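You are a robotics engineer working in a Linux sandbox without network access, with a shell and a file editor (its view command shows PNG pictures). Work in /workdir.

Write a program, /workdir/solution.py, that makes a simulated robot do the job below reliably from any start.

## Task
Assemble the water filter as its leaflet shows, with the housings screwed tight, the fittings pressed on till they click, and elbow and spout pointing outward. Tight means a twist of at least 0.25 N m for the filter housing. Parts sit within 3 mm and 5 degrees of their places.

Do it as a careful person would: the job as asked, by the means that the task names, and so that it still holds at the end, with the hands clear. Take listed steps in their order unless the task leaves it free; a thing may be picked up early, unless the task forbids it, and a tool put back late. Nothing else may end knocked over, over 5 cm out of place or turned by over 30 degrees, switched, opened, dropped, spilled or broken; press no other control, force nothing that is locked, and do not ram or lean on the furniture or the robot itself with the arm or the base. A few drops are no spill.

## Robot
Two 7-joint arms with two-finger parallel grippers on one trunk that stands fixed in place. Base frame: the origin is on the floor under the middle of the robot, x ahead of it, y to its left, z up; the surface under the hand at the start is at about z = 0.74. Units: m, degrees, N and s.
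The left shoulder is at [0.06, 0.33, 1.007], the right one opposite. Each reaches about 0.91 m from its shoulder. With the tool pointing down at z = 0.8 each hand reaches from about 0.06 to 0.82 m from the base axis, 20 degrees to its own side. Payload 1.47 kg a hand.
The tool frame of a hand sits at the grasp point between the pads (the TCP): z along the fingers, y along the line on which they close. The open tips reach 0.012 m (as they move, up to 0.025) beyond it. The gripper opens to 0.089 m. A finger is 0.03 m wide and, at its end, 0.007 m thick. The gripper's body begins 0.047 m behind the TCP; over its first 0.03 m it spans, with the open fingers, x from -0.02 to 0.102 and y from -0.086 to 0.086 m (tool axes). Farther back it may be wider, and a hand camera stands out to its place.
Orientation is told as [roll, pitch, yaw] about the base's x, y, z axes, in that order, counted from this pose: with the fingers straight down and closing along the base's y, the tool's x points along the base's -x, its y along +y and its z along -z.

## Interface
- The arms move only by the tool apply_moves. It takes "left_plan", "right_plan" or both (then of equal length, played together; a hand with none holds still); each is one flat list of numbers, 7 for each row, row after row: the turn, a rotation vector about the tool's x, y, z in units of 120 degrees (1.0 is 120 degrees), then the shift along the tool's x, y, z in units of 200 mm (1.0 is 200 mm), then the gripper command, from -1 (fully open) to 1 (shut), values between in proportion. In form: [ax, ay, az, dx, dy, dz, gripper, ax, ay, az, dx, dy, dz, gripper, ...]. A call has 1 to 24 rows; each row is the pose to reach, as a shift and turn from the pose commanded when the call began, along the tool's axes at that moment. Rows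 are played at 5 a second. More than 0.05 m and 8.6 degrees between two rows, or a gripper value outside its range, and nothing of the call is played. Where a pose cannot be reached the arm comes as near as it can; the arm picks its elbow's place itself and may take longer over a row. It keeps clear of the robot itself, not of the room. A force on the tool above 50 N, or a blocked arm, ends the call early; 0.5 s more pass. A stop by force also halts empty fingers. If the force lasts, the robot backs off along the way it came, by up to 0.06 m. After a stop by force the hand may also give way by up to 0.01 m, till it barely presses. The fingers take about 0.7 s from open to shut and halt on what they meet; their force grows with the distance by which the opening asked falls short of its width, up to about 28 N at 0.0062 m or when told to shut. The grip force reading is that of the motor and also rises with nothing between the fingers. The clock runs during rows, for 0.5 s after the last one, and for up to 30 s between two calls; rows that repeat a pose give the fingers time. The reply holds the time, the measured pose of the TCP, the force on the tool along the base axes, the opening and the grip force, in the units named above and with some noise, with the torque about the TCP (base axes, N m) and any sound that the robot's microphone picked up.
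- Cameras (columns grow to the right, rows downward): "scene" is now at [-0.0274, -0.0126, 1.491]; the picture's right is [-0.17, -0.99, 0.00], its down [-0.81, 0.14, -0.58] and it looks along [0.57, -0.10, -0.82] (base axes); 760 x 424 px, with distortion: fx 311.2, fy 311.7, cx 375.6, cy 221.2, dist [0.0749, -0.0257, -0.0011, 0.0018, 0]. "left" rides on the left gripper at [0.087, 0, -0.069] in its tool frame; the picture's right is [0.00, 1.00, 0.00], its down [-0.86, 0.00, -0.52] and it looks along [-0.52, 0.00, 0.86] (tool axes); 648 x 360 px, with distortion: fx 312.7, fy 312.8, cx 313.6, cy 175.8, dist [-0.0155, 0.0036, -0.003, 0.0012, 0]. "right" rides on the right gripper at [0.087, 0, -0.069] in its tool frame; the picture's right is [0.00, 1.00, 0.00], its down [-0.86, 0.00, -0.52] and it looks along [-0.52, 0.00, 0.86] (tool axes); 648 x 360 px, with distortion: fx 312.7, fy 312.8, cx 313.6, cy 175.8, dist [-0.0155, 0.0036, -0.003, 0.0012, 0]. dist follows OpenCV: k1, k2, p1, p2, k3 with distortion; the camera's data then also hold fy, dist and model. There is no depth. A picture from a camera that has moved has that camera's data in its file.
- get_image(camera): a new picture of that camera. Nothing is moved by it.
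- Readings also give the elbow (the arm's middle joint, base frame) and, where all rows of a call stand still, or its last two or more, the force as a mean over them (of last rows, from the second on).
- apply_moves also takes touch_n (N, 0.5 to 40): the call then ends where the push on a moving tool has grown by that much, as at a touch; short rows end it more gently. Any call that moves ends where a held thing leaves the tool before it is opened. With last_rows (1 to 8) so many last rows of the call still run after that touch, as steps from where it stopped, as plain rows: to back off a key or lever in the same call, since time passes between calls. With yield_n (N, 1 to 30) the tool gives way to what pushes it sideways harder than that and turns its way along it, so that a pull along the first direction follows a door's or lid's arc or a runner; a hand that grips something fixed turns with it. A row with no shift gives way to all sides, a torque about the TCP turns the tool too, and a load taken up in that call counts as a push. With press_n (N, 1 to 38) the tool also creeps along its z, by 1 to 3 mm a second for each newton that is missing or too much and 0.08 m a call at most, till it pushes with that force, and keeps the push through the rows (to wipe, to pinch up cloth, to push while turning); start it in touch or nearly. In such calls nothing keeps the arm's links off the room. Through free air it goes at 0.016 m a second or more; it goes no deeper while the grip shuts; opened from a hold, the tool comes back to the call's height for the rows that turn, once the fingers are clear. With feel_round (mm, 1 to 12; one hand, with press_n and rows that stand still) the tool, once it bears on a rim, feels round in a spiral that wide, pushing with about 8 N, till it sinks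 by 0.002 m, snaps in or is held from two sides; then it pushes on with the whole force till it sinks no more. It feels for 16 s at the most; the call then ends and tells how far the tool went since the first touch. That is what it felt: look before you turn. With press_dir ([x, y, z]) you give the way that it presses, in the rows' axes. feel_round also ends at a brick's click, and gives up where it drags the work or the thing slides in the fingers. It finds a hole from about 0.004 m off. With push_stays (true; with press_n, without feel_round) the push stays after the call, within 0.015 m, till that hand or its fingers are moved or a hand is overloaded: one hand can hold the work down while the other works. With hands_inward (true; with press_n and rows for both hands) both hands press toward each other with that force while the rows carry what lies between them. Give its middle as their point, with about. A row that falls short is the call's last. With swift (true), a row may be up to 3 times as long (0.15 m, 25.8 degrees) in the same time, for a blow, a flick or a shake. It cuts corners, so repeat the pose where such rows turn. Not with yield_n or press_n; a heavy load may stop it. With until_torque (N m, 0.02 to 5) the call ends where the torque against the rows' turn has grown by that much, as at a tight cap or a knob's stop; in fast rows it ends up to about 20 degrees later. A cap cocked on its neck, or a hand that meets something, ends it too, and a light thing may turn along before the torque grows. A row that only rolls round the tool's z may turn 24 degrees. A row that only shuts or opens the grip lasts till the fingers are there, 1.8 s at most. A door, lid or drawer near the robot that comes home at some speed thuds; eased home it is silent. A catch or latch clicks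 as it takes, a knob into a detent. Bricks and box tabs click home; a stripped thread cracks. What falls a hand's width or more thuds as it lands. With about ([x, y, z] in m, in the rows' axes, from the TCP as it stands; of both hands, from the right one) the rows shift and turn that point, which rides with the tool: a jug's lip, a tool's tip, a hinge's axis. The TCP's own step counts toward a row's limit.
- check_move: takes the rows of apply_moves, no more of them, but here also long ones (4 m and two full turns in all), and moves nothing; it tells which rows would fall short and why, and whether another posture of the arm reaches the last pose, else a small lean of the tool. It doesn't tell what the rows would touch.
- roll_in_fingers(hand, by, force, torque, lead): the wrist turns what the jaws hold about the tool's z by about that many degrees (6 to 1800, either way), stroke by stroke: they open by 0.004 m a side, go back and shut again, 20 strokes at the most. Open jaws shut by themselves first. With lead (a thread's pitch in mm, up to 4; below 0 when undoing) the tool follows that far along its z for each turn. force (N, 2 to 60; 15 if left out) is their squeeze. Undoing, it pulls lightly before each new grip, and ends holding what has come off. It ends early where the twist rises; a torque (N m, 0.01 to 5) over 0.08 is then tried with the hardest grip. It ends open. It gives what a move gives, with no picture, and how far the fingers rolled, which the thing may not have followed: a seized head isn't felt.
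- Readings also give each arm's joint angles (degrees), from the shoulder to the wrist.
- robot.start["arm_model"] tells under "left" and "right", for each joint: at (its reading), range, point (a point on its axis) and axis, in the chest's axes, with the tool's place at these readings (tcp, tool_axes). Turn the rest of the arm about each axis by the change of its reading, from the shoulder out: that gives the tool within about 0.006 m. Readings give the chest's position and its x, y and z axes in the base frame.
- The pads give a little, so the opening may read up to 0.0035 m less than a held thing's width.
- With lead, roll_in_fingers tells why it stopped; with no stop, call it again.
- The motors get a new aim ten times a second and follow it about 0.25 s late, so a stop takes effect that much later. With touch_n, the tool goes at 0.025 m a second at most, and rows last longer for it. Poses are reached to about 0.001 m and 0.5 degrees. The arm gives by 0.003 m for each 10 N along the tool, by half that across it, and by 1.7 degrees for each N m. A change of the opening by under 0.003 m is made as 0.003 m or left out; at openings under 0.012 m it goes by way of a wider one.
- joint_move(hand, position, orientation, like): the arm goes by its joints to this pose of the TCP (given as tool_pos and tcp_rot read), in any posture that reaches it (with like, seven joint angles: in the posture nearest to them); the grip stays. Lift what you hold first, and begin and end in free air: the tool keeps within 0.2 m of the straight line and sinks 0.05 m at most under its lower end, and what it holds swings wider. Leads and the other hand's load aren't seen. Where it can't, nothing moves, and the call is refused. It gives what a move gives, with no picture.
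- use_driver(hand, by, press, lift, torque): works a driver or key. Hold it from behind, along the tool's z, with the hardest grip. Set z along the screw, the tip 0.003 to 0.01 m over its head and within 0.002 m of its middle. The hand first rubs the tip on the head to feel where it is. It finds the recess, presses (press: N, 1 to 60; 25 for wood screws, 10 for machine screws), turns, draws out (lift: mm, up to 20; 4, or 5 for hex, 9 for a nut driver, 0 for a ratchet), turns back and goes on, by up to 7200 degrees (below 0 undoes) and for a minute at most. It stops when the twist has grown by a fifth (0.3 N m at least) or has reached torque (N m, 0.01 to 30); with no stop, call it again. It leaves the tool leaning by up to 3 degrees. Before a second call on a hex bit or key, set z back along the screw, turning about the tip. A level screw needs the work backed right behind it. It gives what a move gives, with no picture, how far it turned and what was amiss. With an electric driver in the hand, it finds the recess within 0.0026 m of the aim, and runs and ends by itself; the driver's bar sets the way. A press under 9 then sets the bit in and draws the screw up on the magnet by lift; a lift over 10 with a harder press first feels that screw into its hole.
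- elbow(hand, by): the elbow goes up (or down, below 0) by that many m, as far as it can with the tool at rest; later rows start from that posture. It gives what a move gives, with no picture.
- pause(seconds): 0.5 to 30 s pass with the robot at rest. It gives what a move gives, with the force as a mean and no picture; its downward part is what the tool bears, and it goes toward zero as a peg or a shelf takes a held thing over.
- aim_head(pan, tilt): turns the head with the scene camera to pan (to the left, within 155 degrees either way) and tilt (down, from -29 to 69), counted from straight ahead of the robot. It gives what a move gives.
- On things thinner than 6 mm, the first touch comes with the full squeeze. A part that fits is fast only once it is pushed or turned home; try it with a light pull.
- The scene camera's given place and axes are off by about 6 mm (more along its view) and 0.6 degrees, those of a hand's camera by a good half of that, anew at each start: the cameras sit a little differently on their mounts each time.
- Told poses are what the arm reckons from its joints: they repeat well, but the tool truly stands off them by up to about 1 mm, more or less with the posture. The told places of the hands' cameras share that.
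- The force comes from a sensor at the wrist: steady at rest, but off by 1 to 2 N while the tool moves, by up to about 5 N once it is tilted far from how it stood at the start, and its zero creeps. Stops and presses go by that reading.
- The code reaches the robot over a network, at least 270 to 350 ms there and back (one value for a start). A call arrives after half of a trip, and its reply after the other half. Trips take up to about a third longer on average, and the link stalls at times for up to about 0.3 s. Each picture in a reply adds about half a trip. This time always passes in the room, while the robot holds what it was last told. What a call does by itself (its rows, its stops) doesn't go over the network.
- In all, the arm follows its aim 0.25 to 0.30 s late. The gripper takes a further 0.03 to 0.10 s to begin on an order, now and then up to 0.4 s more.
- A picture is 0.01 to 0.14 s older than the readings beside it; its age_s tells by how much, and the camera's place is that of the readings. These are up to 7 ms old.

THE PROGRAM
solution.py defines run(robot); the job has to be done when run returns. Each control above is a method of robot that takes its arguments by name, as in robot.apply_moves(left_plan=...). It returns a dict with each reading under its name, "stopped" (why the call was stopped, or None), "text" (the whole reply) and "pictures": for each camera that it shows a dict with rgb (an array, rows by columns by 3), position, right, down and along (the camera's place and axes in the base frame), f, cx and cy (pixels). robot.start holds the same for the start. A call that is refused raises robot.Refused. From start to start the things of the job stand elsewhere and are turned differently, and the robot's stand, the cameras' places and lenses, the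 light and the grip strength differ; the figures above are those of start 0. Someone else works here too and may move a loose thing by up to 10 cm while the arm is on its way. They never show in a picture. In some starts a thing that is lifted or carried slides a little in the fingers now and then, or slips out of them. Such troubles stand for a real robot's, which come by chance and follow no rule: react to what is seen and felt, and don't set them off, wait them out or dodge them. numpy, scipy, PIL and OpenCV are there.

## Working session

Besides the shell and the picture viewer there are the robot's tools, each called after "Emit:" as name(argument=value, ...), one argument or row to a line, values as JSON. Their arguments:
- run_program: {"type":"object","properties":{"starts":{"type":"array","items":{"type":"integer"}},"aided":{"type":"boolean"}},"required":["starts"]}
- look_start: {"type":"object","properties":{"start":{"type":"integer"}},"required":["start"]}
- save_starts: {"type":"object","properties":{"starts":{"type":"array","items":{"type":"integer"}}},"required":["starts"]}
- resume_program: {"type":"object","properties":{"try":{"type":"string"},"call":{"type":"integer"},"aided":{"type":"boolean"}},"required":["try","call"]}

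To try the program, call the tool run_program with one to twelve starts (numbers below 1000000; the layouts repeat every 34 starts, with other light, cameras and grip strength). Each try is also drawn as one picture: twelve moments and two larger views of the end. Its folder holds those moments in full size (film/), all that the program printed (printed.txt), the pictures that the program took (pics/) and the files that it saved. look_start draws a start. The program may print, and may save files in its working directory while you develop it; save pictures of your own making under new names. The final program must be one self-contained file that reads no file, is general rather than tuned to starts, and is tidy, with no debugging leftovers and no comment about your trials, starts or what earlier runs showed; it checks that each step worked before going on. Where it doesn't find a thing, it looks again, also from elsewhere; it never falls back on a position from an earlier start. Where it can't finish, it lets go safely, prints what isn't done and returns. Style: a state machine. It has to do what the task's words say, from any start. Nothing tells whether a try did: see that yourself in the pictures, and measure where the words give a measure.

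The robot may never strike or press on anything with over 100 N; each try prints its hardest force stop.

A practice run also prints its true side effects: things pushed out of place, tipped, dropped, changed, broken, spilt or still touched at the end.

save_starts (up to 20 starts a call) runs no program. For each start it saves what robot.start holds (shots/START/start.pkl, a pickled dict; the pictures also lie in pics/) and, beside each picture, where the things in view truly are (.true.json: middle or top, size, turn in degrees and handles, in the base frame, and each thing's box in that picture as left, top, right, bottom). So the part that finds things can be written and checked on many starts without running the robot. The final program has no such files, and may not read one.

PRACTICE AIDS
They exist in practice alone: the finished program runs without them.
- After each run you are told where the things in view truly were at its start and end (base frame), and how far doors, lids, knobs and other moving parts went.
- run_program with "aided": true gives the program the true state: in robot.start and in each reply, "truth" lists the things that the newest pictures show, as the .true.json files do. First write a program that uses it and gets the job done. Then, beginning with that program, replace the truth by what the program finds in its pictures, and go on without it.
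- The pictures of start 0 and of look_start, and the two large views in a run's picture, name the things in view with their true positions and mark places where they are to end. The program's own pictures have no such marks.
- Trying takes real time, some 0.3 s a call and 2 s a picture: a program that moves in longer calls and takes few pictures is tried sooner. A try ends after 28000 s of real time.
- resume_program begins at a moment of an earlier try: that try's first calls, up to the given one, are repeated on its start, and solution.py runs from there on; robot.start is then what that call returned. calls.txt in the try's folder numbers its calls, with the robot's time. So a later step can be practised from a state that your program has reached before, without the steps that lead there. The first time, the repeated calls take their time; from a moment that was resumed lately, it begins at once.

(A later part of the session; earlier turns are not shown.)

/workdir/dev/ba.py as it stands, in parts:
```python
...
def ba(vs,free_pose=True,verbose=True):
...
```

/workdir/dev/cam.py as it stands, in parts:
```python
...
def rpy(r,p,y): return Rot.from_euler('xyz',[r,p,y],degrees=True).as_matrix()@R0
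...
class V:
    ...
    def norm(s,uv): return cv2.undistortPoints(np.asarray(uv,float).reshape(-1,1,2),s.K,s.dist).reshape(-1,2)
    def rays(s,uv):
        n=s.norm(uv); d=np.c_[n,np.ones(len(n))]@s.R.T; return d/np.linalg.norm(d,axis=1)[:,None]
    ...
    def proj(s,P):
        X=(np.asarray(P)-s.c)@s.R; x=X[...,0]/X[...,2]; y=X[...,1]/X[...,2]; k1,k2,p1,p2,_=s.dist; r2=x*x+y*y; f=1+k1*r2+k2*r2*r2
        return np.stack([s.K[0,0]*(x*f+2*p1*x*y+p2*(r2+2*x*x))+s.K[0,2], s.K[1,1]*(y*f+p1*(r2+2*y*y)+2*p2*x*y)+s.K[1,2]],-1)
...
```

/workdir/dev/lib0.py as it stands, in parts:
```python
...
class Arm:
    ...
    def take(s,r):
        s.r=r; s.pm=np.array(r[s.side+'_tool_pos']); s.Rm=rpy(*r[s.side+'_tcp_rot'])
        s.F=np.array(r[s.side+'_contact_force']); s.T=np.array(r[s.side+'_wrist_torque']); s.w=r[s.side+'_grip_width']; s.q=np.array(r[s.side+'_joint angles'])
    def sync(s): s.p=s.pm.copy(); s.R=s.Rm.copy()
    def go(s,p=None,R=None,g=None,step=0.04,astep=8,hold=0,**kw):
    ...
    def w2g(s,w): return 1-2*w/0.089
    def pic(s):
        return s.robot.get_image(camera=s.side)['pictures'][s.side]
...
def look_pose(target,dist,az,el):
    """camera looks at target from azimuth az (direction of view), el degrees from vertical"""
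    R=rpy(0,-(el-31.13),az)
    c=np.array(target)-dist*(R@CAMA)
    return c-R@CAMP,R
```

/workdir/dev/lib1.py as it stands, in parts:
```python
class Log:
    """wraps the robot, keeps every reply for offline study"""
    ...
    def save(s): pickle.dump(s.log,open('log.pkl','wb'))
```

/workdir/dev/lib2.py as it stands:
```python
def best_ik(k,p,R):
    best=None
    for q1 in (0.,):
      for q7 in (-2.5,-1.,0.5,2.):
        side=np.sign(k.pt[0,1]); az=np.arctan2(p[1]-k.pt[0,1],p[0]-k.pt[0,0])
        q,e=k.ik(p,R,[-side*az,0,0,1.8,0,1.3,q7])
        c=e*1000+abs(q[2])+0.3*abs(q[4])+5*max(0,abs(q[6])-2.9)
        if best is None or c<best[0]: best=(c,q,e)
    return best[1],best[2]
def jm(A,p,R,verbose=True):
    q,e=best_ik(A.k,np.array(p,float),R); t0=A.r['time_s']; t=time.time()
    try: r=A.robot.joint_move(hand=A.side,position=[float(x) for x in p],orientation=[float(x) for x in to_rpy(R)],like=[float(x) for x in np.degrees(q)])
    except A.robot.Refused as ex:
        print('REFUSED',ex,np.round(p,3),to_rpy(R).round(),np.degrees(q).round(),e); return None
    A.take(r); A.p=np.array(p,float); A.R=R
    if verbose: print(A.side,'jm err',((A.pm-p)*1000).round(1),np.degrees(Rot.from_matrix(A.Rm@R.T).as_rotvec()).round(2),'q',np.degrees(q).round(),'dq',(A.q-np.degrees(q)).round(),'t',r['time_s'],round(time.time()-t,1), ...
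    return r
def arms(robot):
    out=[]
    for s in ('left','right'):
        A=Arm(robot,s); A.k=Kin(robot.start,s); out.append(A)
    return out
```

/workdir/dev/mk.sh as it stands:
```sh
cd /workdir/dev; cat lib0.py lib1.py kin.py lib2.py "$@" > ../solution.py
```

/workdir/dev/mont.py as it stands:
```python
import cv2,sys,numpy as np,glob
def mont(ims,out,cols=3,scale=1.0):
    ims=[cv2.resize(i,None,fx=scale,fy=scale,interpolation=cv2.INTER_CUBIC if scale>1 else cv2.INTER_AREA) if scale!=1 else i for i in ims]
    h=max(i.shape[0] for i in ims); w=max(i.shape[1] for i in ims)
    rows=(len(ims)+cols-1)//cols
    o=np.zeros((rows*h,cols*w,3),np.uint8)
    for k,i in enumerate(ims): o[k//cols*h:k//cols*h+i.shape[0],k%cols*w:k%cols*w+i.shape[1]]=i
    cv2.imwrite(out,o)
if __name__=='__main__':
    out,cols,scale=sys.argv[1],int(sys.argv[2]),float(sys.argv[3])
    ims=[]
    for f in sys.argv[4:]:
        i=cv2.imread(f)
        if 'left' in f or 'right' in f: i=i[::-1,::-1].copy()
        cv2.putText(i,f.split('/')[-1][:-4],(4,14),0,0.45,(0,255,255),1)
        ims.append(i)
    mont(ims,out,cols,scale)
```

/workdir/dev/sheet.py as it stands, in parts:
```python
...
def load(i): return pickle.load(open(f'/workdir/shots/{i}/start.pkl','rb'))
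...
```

View /workdir/view/a.png

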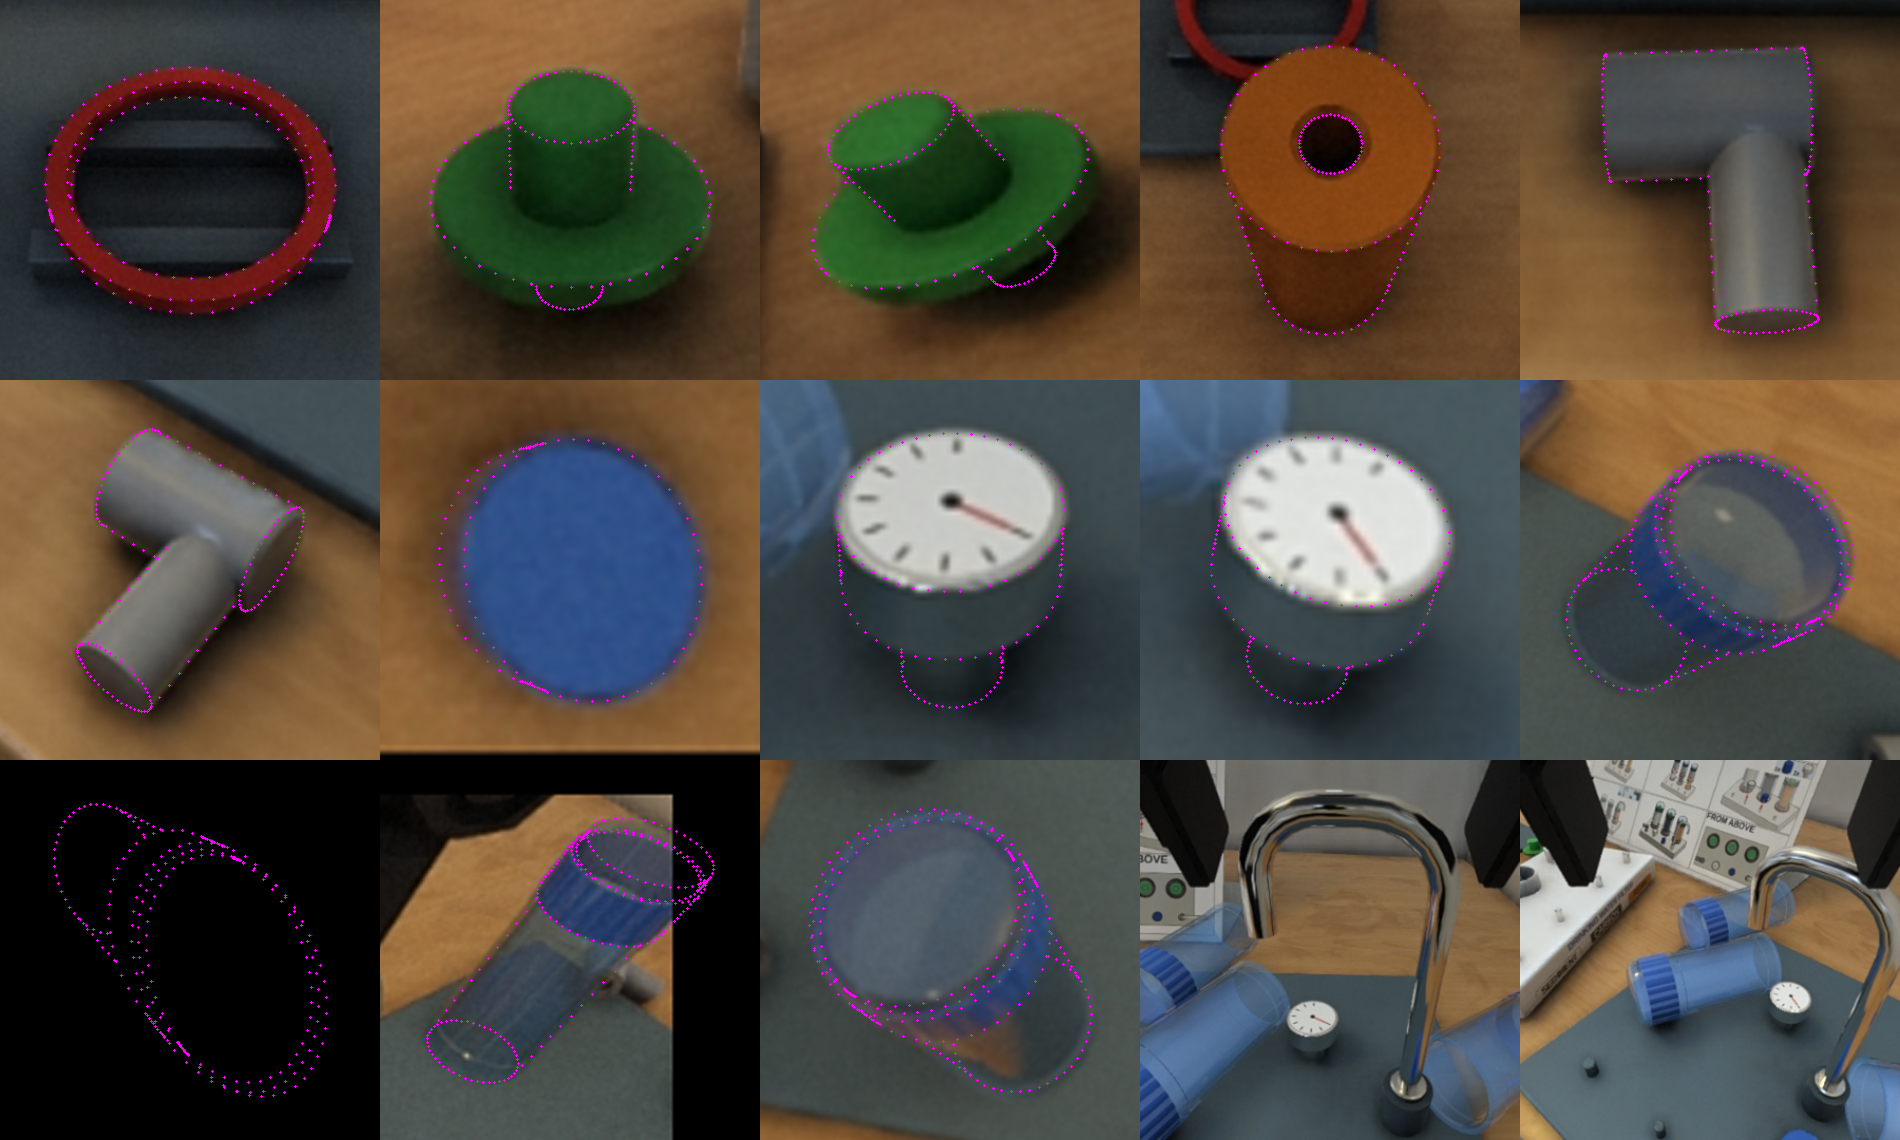

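```bash
cd /workdir/dev; cat >> eng0.py <<'E'
def orthov(v,o,ex,ey,xr,yr,res,grid=10):
    xs=np.arange(xr[0],xr[1],res); ys=np.arange(yr[1],yr[0],-res); X,Y=np.meshgrid(xs,ys)
    P=np.array(o)+(X[...,None]*np.array(ex)+Y[...,None]*np.array(ey))/1000; uv=v.proj(P).astype(np.float32)
    uv[((P-v.c)@v.R)[...,2]<0.3*np.linalg.norm(P-v.c,axis=-1)]=-9
    im=cv2.remap(v.rgb,uv[...,0],uv[...,1],cv2.INTER_CUBIC)[:,:,::-1].copy(); ov=im.copy()
    for g in range(int(np.ceil(xr[0]/grid))*grid,int(xr[1]),grid):
        x=int(round((g-xr[0])/res)); cv2.line(ov,(x,0),(x,9999),(0,255,255),1)
    for g in range(int(np.ceil(yr[0]/grid))*grid,int(yr[1]),grid):
        y=int(round((yr[1]-g)/res)); cv2.line(ov,(0,y),(9999,y),(0,255,255),1)
    im=cv2.addWeighted(im,0.8,ov,0.2,0)
    for g in range(int(np.ceil(xr[0]/grid/2))*grid*2,int(xr[1]),grid*2): cv2.putText(im,str(g),(int((g-xr[0])/res),10),0,0.35,(0,255,255))
    for g in range(int(np.ceil(yr[0]/grid/2))*grid*2,int(yr[1]),grid*2): cv2.putText(im,str(g),(0,int((yr[1]-g)/res)),0,0.35,(0,255,255))
    return im
E
cat > m3.py <<'E'
from eng0 import *
from mont import mont
np.set_printoptions(precision=2,suppress=True,linewidth=150)
vs=pickle.load(open('vs.pkl','rb')); L=[v for v in vs if v.name=='left']; Rt=[v for v in vs if v.name=='right']
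v0=pickle.load(open('vs0.pkl','rb')); ims=[]
def tri(a,ua,b,ub):
    from ba import epi
    return epi(a.c,a.rays([ua]),b.c,b.rays([ub]))
# holder top seen in two views (picked in the 180-deg turned pictures)
f=lambda x,y:(647-x,359-y)
print(tri(v0[11],f(1690-1296,1387-1080),v0[10],f(1080-648,1385-1080)))
print(tri(v0[11],f(1552-1296,1247-1080),v0[10],f(1013-648,1240-1080)))
x0=tri(v0[11],f(1690-1296,1387-1080),v0[10],f(1080-648,1385-1080))[1][0,0]
for i in (11,9): ims.append(orthov(v0[i],[x0,0,0],[0,-1,0],[0,0,1],(370,510),(735,925),0.3))
v=L[7]; ims.append(orthov(Rt[6],[0,0,.748],[0,-1,0],[1,0,0],(130,450),(400,730),0.5,20))
ims.append(orthov(L[3],[0,0,.748],[0,-1,0],[1,0,0],(-450,-130),(400,730),0.5,20))
ims.append(orthov(L[1],[0,0,.762],[0,-1,0],[1,0,0],(-450,-130),(400,730),0.5,20))
ims.append(orthov(vs[-1],[0,0,.74],[0,-1,0],[1,0,0],(-750,750),(200,1300),2.4,50))
mont(ims,'../view/a.png',3)
E
python3 m3.py
```

```text
(array([-0.586]), array([[ 0.498, -0.468,  0.781]]))
(array([-1.428]), array([[ 0.505, -0.396,  0.866]]))
```

View /workdir/view/a.png

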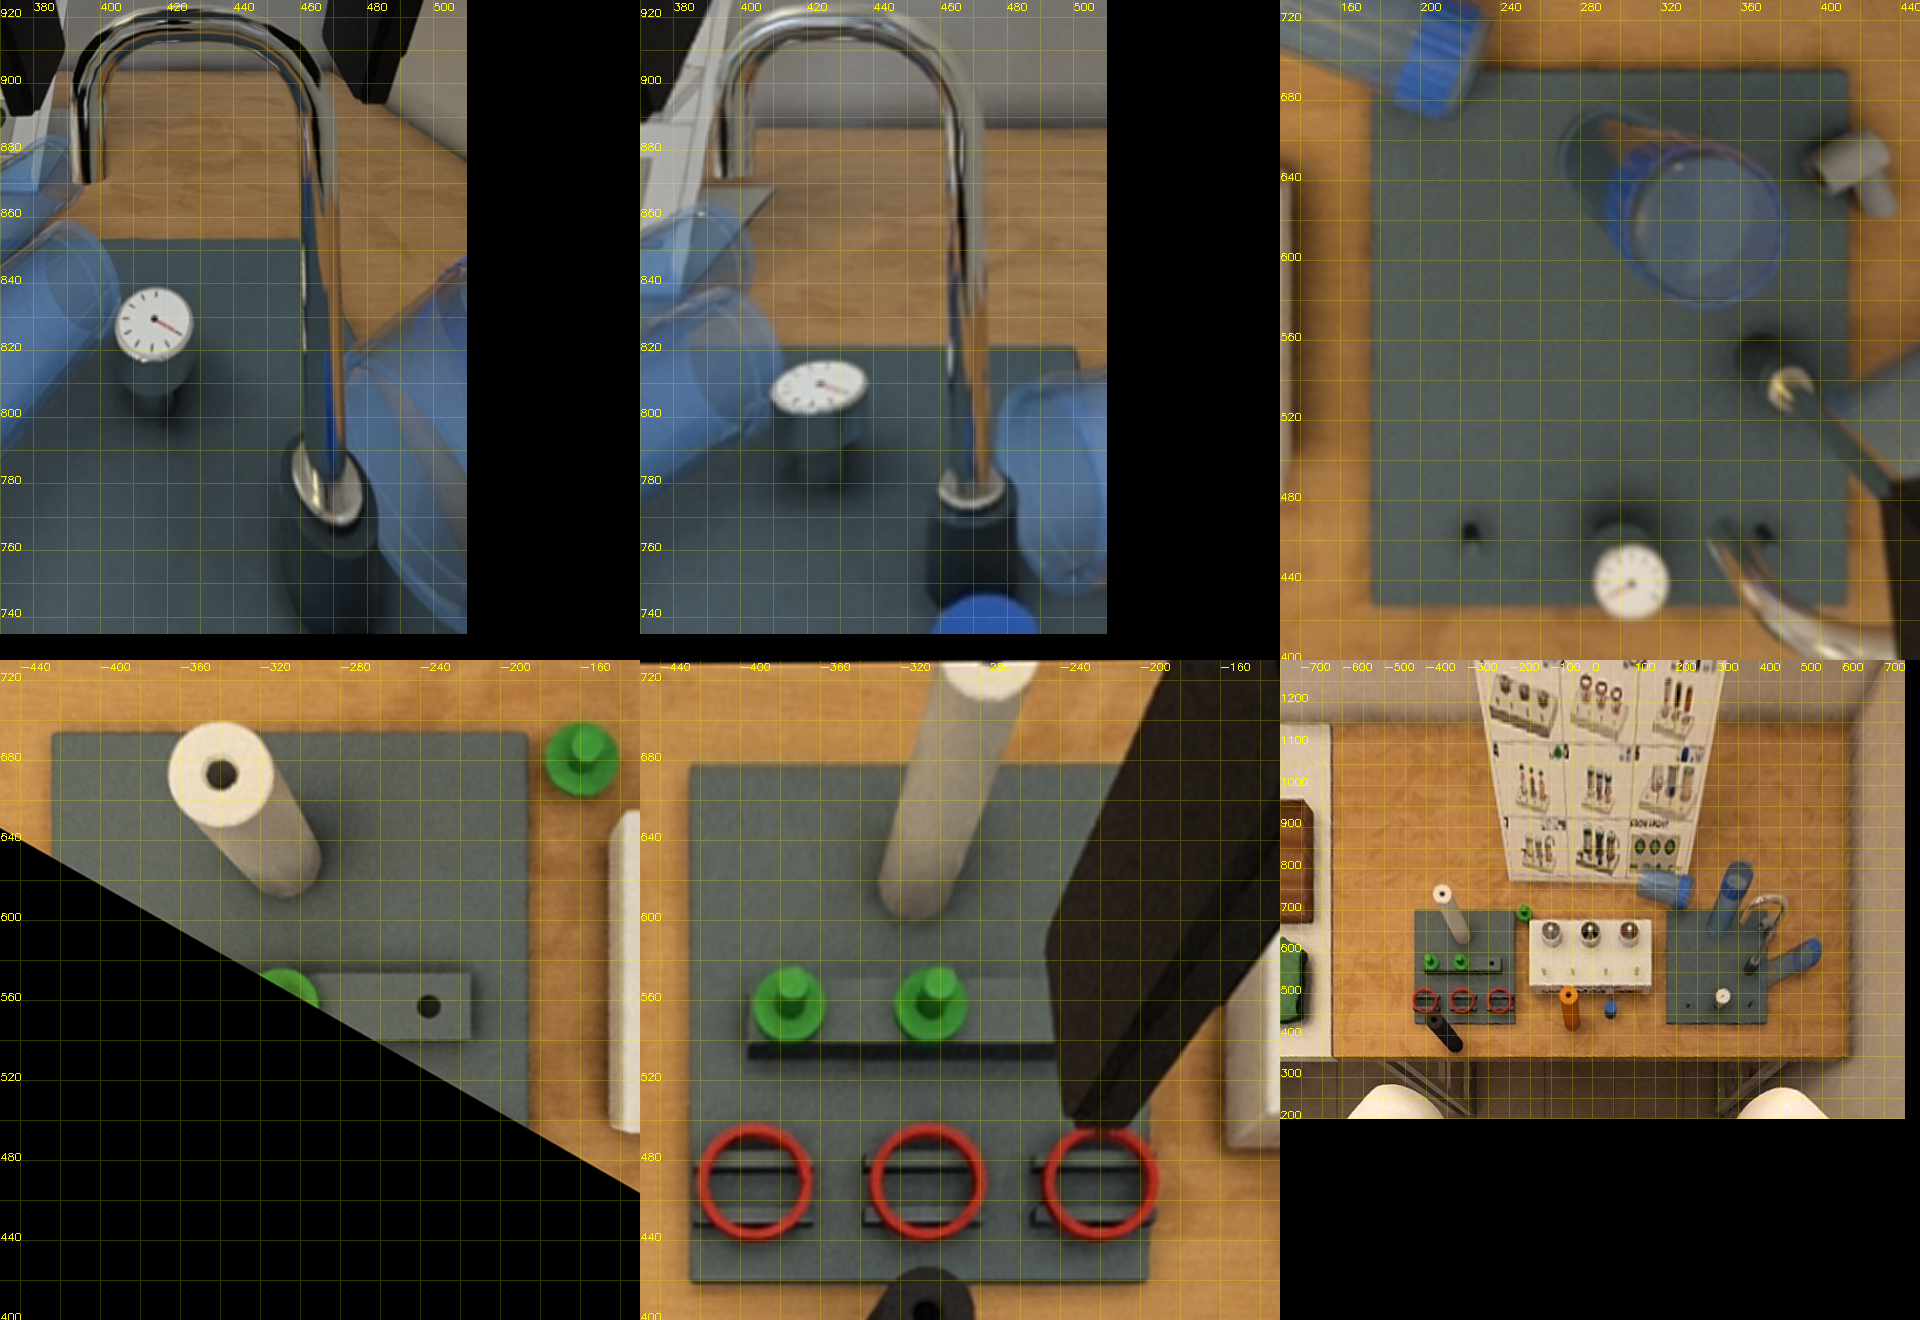

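```bash
cd /workdir
cat >> dev/lib2.py <<'E'
def ext(w): return 0.012+0.055*np.cos(np.arcsin((w/2-0.009)/0.055))-0.04204
def show(A,tag,r=None):
    r=r or A.r; s=A.side
    extra=[l for l in r['text'].split('\n') if not l.startswith(('left_','right_','chest','head','time','left joints','right joints','stops so'))]
    print(f"{tag}: t{r['time_s']} p",(A.pm*1000).round(1).tolist(),'e',((A.pm-A.p)*1000).round(1).tolist(),'r',r[s+'_tcp_rot'],'F',r.get(s+'_mean force',A.F.tolist()),'T',A.T.tolist(),'w',round(A.w*1000,1),'g',r[s+'_grasp_force'],extra or '')
def grip(A,w,hold=1):
    A.go(g=float(np.clip(A.w2g(w),-1,1)),hold=hold); show(A,f'grip{w}')
def truth(A,name):
    r=A.robot.get_image(camera=A.side); print('   truth',[(t['centre'],t['yaw'],t['tilt']) for t in r['truth'] if name in t['name']])
E
cat > dev/e4.py <<'E'
def run(robot):
    robot=Log(robot); L,Rr=arms(robot); t0=time.time()
    try: body(robot,L,Rr)
    finally: robot.save(); print(time.time()-t0)
def body(robot,L,Rr):
    # look at the other hand from the side
    jm(Rr,[0.50,-0.15,1.05],rpy(0,0,90),0)
    p,R=look_pose([0.5,-0.15,1.15],0.33,-90,90); jm(L,p,R,0); L.pic()
    jm(Rr,[0.50,-0.15,1.05],rpy(0,0,0),0); L.pic()
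    jm(Rr,[0.36,-0.38,1.1],rpy(0,0,0),0)
    D=rpy(0,0,-90)
    jm(L,[0.47,0.218,0.95],D,0)
    L.go([0.47,0.218,0.83],g=L.w2g(0.070),hold=2); show(L,'hover'); L.pic()
    z=0.755+ext(0.056)
    L.go([0.47,0.218,z],hold=2); show(L,'down')
    for w in (0.059,0.055,0.052): grip(L,w,2); L.pic()
    L.go([0.47,0.218,0.86],hold=2); show(L,'lift'); truth(L,'ring')
    L.go([0.602,0.092,0.83],hold=2); show(L,'over'); truth(L,'ring')
    L.go([0.602,0.092,z+0.019],touch_n=4); show(L,'insert')
    grip(L,0.066); L.go(L.p+[0,0,0.06]); truth(L,'ring')
    L.go(L.p+[0,0,0.08])
    # cartridge
    D=rpy(0,0,0)
    jm(L,[0.63,0.308,0.95],D,0); L.go([0.63,0.308,0.848],hold=1); grip(L,0.030); L.go([0.63,0.308,0.97]); truth(L,'sedi')
    L.go([0.602,0.092,0.97]); L.go([0.602,0.092,0.91],hold=2); truth(L,'sedi')
    L.go([0.602,0.092,0.87],touch_n=5); show(L,'insert')
    L.go(hold=3,press_n=15); show(L,'press')
    grip(L,0.06); L.go(L.p+[0,0,0.08]); truth(L,'sedi')
    # plug
    L.go([0.555,0.305,0.96],g=L.w2g(0.034)); z=0.768+ext(0.016); L.go([0.555,0.305,z],hold=1); grip(L,0.008); L.go([0.555,0.305,0.95]); truth(L,'plug')
    L.go([0.602,0.092,0.95]); L.go([0.602,0.092,0.926],hold=2); truth(L,'plug')
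    L.go([0.602,0.092,0.89],touch_n=5); show(L,'insert')
    L.go(hold=3,press_n=15); show(L,'press')
    grip(L,0.034); L.go(L.p+[0,0,0.06]); truth(L,'plug')
    L.go([0.42,0.35,1.08])
    # housing
    A=Rr; jm(A,[0.65,-0.295,1.02],D,0); z=0.748+0.096+ext(0.056); A.go([0.65,-0.295,z],hold=1); grip(A,0.049); A.go([0.65,-0.295,1.04]); truth(A,'hous')
    A.go([0.602,0.092,1.04],hold=2); A.go([0.602,0.092,1.02],hold=2); truth(A,'hous')
    A.go([0.602,0.092,0.93]); show(A,'down'); A.go([0.602,0.092,0.89],touch_n=4); show(A,'touch'); truth(A,'hous')
    for k in range(4):
        r=robot.roll_in_fingers(hand='right',by=360,force=30,torque=0.4,lead=3); A.take(r); A.sync(); show(A,'roll'); truth(A,'hous')
    A.go(g=-1); A.go(A.p+[0,0,0.1]); truth(A,'')
E
sh dev/mk.sh e4.py
```

```text
(no output)
```

Emit:
run_program(
  starts=[31],
  aided=true,
)

```text
start 31: the program ran to its end; ended at 143 s after 74 calls; force stops 0; side effects: none; picture: runs/007_start31/film.png
truly, at the start (base frame, m): filter base middle [0.57, 0.005, 0.771], turned -90.0 degrees; sealing ring middle [0.47, 0.392, 0.758], turned -90.0 degrees; sediment cartridge middle [0.63, 0.308, 0.798], turned 67.0 degrees; cartridge plug middle [0.555, 0.375, 0.765], turned -90.0 degrees; sealing ring middle [0.47, 0.305, 0.758], turned -90.0 degrees; carbon cartridge middle [0.377, 0.33, 0.79], turned 46.0 degrees; cartridge plug middle [0.555, 0.305, 0.765], turned -90.0 degrees; sealing ring middle [0.47, 0.218, 0.758], turned -90.0 degrees; resin cartridge middle [0.428, 0.049, 0.79], turned 2.0 degrees; cartridge plug middle [0.677, 0.16, 0.755], turned 176.0 degrees; filter housing middle [0.547, -0.455, 0.772], turned -90.0 degrees; filter housing middle [0.65, -0.295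, 0.81], turned -90.0 degrees; filter housing middle [0.719, -0.168, 0.772], turned -17.0 degrees; inlet elbow middle [0.642, -0.411, 0.755], turned 30.0 degrees; pressure gauge middle [0.465, -0.295, 0.765], turned -90.0 degrees; flow knob middle [0.452, -0.042, 0.752], turned -151.0 degrees
truly, at the end (base frame, m): filter base middle [0.57, 0.005, 0.771], turned -90.0 degrees; sealing ring middle [0.469, 0.392, 0.758], turned -90.0 degrees; sediment cartridge middle [0.602, 0.092, 0.826], turned 67.0 degrees; cartridge plug middle [0.554, 0.375, 0.765], turned -90.0 degrees; sealing ring middle [0.469, 0.305, 0.758], turned -90.0 degrees; carbon cartridge middle [0.377, 0.33, 0.79], turned 46.0 degrees; cartridge plug middle [0.602, 0.092, 0.879], turned -93.0 degrees; sealing ring middle [0.467, 0.218, 0.758], turned -90.0 degrees; resin cartridge middle [0.428, 0.049, 0.79], turned 2.0 degrees; cartridge plug middle [0.677, 0.16, 0.755], turned 176.0 degrees; filter housing middle [0.719, -0.168, 0.772], turned -17.0 degrees; pressure gauge middle [0.465, -0.295, 0.765], turned -90.0 degrees; flow knob middle [0.452, -0.042, 0.752], turned -151.0 degrees; water filter leaflet middle [0.858, -0.013, 0.873], turned -91.0 degrees; cartridge board middle [0.559, 0.305, 0.751], turned -90.0 degrees; housing board middle [0.56, -0.295, 0.757], turned -90.0 degrees
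.0, 86)]
down: t123.5 p [606.5, 45.7, 930.4] e [4.5, -46.3, 0.4] r [0.2, -0.2, -0.1] F [0.1, 0.1, 0.3] T [-0.02, 0.01, -0.01] w 48.9 g 0.1 
touch: t125.5 p [606.2, 46.0, 908.1] e [0.0, 0.0, 0.0] r [0.2, -0.2, -0.1] F [0.2, 0.1, 0.9] T [-0.02, 0.03, -0.01] w 48.9 g 0.0 ["stopped in row 2 (right hand): the force on the tool changed by as much as was asked; the commanded pose now lies on the row's line, as far along as the tool got"]
   truth [([0.547, -0.455, 0.772], -90.0, 94), ([1.106, -0.249, 0.768], 12.0, 90), ([0.719, -0.168, 0.772], -17.0, 86)]
roll: t128.7 p [606.3, 46.0, 908.2] e [0.0, 0.0, 0.0] r [0.1, -0.2, -0.1] F [-0.02, 0.16, 0.49] T [-0.03, -0.02, -0.01] w 0.0 g 18.9 ['fingers rolled: 0.0', 'strokes: 0', 'stopped: the jaws are shut, and hold nothing']
   truth [([0.547, -0.455, 0.772], -90.0, 94), ([1.106, -0.249, 0.768], 12.0, 90), ([0.719, -0.168, 0.772], -17.0, 86)]
roll: t131.6 p [606.3, 46.0, 908.2] e [0.0, 0.0, 0.0] r [0.1, -0.2, -0.1] F [-0.05, 0.14, 0.46] T [-0.05, -0.04, -0.01] w 0.0 g 19.1 ['fingers rolled: 0.0', 'strokes: 0', 'stopped: the jaws are shut, and hold nothing']
   truth [([0.547, -0.455, 0.772], -90.0, 94), ([1.106, -0.249, 0.768], 12.0, 90), ([0.719, -0.168, 0.772], -17.0, 86)]
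roll: t134.7 p [606.2, 46.0, 908.2] e [0.0, 0.0, 0.0] r [0.1, -0.2, -0.1] F [-0.15, 0.12, 0.42] T [-0.04, -0.03, -0.01] w 0.0 g 19.2 ['fingers rolled: 0.0', 'strokes: 0', 'stopped: the jaws are shut, and hold nothing']
   truth [([0.547, -0.455, 0.772], -90.0, 94), ([1.106, -0.249, 0.768], 12.0, 90), ([0.719, -0.168, 0.772], -17.0, 86)]
roll: t137.7 p [606.2, 46.0, 908.2] e [0.0, 0.0, 0.0] r [0.1, -0.2, -0.1] F [-0.11, 0.17, 0.43] T [-0.06, -0.01, -0.01] w 0.0 g 18.9 ['fingers rolled: 0.0', 'strokes: 0', 'stopped: the jaws are shut, and hold nothing']
   truth [([0.547, -0.455, 0.772], -90.0, 94), ([1.106, -0.249, 0.768], 12.0, 90), ([0.719, -0.168, 0.772], -17.0, 86)]
   truth [([0.57, 0.005, 0.771], -90.0, 0), ([0.469, 0.392, 0.758], -90.0, 0), ([0.602, 0.092, 0.826], 67.0, 0), ([0.554, 0.375, 0.765], -90.0, 0), ([0.469, 0.305, 0.758], -90.0, 0), ([0.377, 0.33, 0.79], 46.0, 0), ([0.602, 0.092, 0.879], -93.0, 0), ([0.467, 0.218, 0.758], -90.0, 0), ([0.428, 0.049, 0.79], 2.0, 0), ([0.677, 0.16, 0.755], 176.0, 0), ([0.547, -0.455, 0.772], -90.0, 94), ([1.106, -0.249, 0.768], 12.0, 90), ([0.719, -0.168, 0.772], -17.0, 86), ([0.621, -0.429, 0.753], 7.0, 108), ([0.465, -0.295, 0.765], -90.0, 0), ([0.452, -0.042, 0.752], -151.0, 0)]
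106.62335157394409
```

```bash
cd /workdir; d=$(ls -d runs/* | tail -1); echo $d; cat $d/printed.txt | cut -c1-520; python3 dev/mont.py view/a.png 4 0.75 $(ls $d/pics/*.png | tail -n +4)
```

```text
runs/007_start31
hover: t30.9 p [470.0, 218.0, 830.3] e [0.0, 0.0, 0.3] r [-0.1, 0.1, -89.8] F [0.45, -0.24, -0.57] T [0.01, 0.0, 0.0] w 69.9 g 0.0 
down: t33.0 p [470.0, 217.4, 776.6] e [0.0, -0.6, 0.0] r [-0.1, 0.1, -89.9] F [0.35, -0.15, -0.43] T [0.0, 0.02, 0.0] w 69.9 g 0.0 
grip0.059: t34.8 p [470.0, 217.4, 776.7] e [0.0, -0.6, 0.1] r [-0.1, 0.1, -89.8] F [0.1, -0.03, -0.15] T [0.0, 0.01, 0.0] w 58.8 g 0.1 
grip0.055: t36.7 p [470.0, 217.4, 776.7] e [0.0, -0.6, 0.1] r [-0.1, 0.1, -89.8] F [0.09, -0.01, -0.18] T [0.0, 0.01, 0.0] w 55.6 g 1.2 
grip0.052: t38.9 p [470.0, 217.5, 776.7] e [0.0, -0.5, 0.1] r [-0.1, 0.1, -89.8] F [0.01, 0.03, 0.13] T [-0.01, 0.02, -0.01] w 52.0 g 2.0 
lift: t41.3 p [470.0, 217.7, 860.2] e [0.0, -0.3, 0.2] r [-0.1, 0.1, -89.8] F [-0.17, 0.09, 0.04] T [0.01, 0.03, 0.0] w 51.2 g 0.1 
   truth [([0.47, 0.392, 0.758], -90.0, 0), ([0.47, 0.305, 0.758], -90.0, 0), ([0.468, 0.219, 0.758], -90.0, 0)]
over: t44.0 p [602.2, 92.2, 829.8] e [0.2, 0.2, -0.2] r [-0.1, 0.1, -89.9] F [0.44, -0.41, -0.48] T [-0.01, 0.0, 0.0] w 51.2 g 0.1 
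   truth [([0.47, 0.392, 0.758], -90.0, 0), ([0.47, 0.305, 0.758], -90.0, 0), ([0.468, 0.219, 0.758], -90.0, 0)]
insert: t47.1 p [602.4, 92.2, 799.4] e [0.0, 0.0, 0.0] r [-0.1, 0.1, -89.9] F [-0.4, -0.1, 0.7] T [0.0, -0.01, 0.0] w 51.2 g 0.2 ["stopped in row 1 (left hand): the force on the tool changed by as much as was asked; the commanded pose now lies on the row's line, as far along as the tool got"]
grip0.066: t48.6 p [602.4, 92.2, 799.4] e [0.0, 0.0, 0.0] r [-0.1, 0.1, -89.9] F [-0.04, -0.02, -0.04] T [0.02, 0.02, 0.0] w 66.3 g 0.0 
   truth [([0.47, 0.392, 0.758], -90.0, 0), ([0.47, 0.305, 0.758], -90.0, 0), ([0.468, 0.219, 0.758], -90.0, 0)]
grip0.03: t62.6 p [630.1, 308.3, 848.1] e [0.1, 0.3, 0.1] r [-0.2, -0.1, 0.2] F [-0.07, 0.11, -0.21] T [0.0, -0.01, 0.0] w 37.7 g 27.4 
   truth [([0.63, 0.308, 0.92], 67.0, 0)]
   truth [([0.601, 0.092, 0.86], 67.0, 0)]
insert: t71.8 p [602.3, 91.6, 876.1] e [0.0, 0.0, 0.0] r [-0.1, 0.0, -0.2] F [0.1, 0.3, 0.3] T [-0.01, 0.02, 0.0] w 37.7 g 27.2 ["stopped in row 2 (left hand): the force on the tool changed by as much as was asked; the commanded pose now lies on the row's line, as far along as the tool got"]
press: t73.4 p [603.1, 91.5, 875.9] e [0.8, -0.1, -0.2] r [-0.1, -0.2, -0.2] F [-3.73, 2.64, 11.66] T [0.07, 0.23, -0.01] w 37.7 g 27.6 
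grip0.06: t75.7 p [603.0, 91.6, 876.0] e [0.7, 0.0, -0.1] r [-0.1, -0.2, -0.2] F [0.09, 0.23, -0.01] T [-0.02, 0.03, 0.0] w 59.5 g 0.2 
   truth [([0.602, 0.092, 0.826], 67.0, 0)]
grip0.008: t84.1 p [555.8, 307.5, 791.6] e [0.8, 2.5, -1.4] r [-0.3, -0.5, 0.3] F [-5.86, 3.62, 17.92] T [-0.29, 0.2, -0.03] w 28.1 g 27.2 
   truth [([0.554, 0.375, 0.765], -90.0, 0), ([0.554, 0.301, 0.916], -91.0, 9), ([0.677, 0.16, 0.755], 176.0, 0)]
   truth [([0.554, 0.375, 0.765], -90.0, 0), ([0.602, 0.088, 0.891], -91.0, 9), ([0.677, 0.16, 0.755], 176.0, 0)]
insert: t92.2 p [601.9, 92.0, 905.9] e [0.0, 0.0, 0.0] r [0.0, -0.1, 0.0] F [0.0, 0.2, 0.6] T [-0.03, 0.01, 0.0] w 28.1 g 26.7 ["stopped in row 1 (left hand): the force on the tool changed by as much as was asked; the commanded pose now lies on the row's line, as far along as the tool got"]
press: t93.8 p [604.0, 90.4, 905.5] e [2.1, -1.6, -0.4] r [-0.7, -0.7, 0.0] F [-1.44, 0.85, 11.04] T [-0.27, 0.04, 0.0] w 28.1 g 26.8 
grip0.034: t95.7 p [603.7, 90.1, 905.5] e [1.8, -1.9, -0.4] r [-0.7, -0.7, 0.0] F [-0.23, 0.35, 0.1] T [-0.02, -0.01, 0.0] w 33.5 g 0.1 
   truth [([0.554, 0.375, 0.765], -90.0, 0), ([0.602, 0.092, 0.879], -91.0, 0), ([0.677, 0.16, 0.755], 176.0, 0)]
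grip0.049: t112.3 p [649.5, -294.9, 865.8] e [-0.5, 0.1, 0.2] r [0.1, 0.0, -0.1] F [0.03, 0.04, 0.45] T [0.01, 0.01, -0.01] w 55.6 g 16.5 
   truth [([0.547, -0.455, 0.772], -90.0, 94), ([0.722, -0.378, 0.771], -162.0, 93), ([0.719, -0.168, 0.772], -17.0, 86)]
   truth [([0.547, -0.455, 0.772], -90.0, 94), ([1.106, -0.249, 0.768], 12.0, 90), ([0.719, -0.168, 0.772], -17.0, 86)]
down: t123.5 p [606.5, 45.7, 930.4] e [4.5, -46.3, 0.4] r [0.2, -0.2, -0.1] F [0.1, 0.1, 0.3] T [-0.02, 0.01, -0.01] w 48.9 g 0.1 
touch: t125.5 p [606.2, 46.0, 908.1] e [0.0, 0.0, 0.0] r [0.2, -0.2, -0.1] F [0.2, 0.1, 0.9] T [-0.02, 0.03, -0.01] w 48.9 g 0.0 ["stopped in row 2 (right hand): the force on the tool changed by as much as was asked; the commanded pose now lies on the row's line, as far along as the tool got"]
   truth [([0.547, -0.455, 0.772], -90.0, 94), ([1.106, -0.249, 0.768], 12.0, 90), ([0.719, -0.168, 0.772], -17.0, 86)]
roll: t128.7 p [606.3, 46.0, 908.2] e [0.0, 0.0, 0.0] r [0.1, -0.2, -0.1] F [-0.02, 0.16, 0.49] T [-0.03, -0.02, -0.01] w 0.0 g 18.9 ['fingers rolled: 0.0', 'strokes: 0', 'stopped: the jaws are shut, and hold nothing']
   truth [([0.547, -0.455, 0.772], -90.0, 94), ([1.106, -0.249, 0.768], 12.0, 90), ([0.719, -0.168, 0.772], -17.0, 86)]
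roll: t131.6 p [606.3, 46.0, 908.2] e [0.0, 0.0, 0.0] r [0.1, -0.2, -0.1] F [-0.05, 0.14, 0.46] T [-0.05, -0.04, -0.01] w 0.0 g 19.1 ['fingers rolled: 0.0', 'strokes: 0', 'stopped: the jaws are shut, and hold nothing']
   truth [([0.547, -0.455, 0.772], -90.0, 94), ([1.106, -0.249, 0.768], 12.0, 90), ([0.719, -0.168, 0.772], -17.0, 86)]
roll: t134.7 p [606.2, 46.0, 908.2] e [0.0, 0.0, 0.0] r [0.1, -0.2, -0.1] F [-0.15, 0.12, 0.42] T [-0.04, -0.03, -0.01] w 0.0 g 19.2 ['fingers rolled: 0.0', 'strokes: 0', 'stopped: the jaws are shut, and hold nothing']
   truth [([0.547, -0.455, 0.772], -90.0, 94), ([1.106, -0.249, 0.768], 12.0, 90), ([0.719, -0.168, 0.772], -17.0, 86)]
roll: t137.7 p [606.2, 46.0, 908.2] e [0.0, 0.0, 0.0] r [0.1, -0.2, -0.1] F [-0.11, 0.17, 0.43] T [-0.06, -0.01, -0.01] w 0.0 g 18.9 ['fingers rolled: 0.0', 'strokes: 0', 'stopped: the jaws are shut, and hold nothing']
   truth [([0.547, -0.455, 0.772], -90.0, 94), ([1.106, -0.249, 0.768], 12.0, 90), ([0.719, -0.168, 0.772], -17.0, 86)]
   truth [([0.57, 0.005, 0.771], -90.0, 0), ([0.469, 0.392, 0.758], -90.0, 0), ([0.602, 0.092, 0.826], 67.0, 0), ([0.554, 0.375, 0.765], -90.0, 0), ([0.469, 0.305, 0.758], -90.0, 0), ([0.377, 0.33, 0.79], 46.0, 0), ([0.602, 0.092, 0.879], -93.0, 0), ([0.467, 0.218, 0.758], -90.0, 0), ([0.428, 0.049, 0.79], 2.0, 0), ([0.677, 0.16, 0.755], 176.0, 0), ([0.547, -0.455, 0.772], -90.0, 94), ([1.106, -0.249, 0.768], 12.0, 90), ([0.719, -0.168, 0.772], -17.0, 86), ([0.621, -0.429, 0.753], 7.0, 108), ([0.465, -0.295, 0.765]
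106.62335157394409
```

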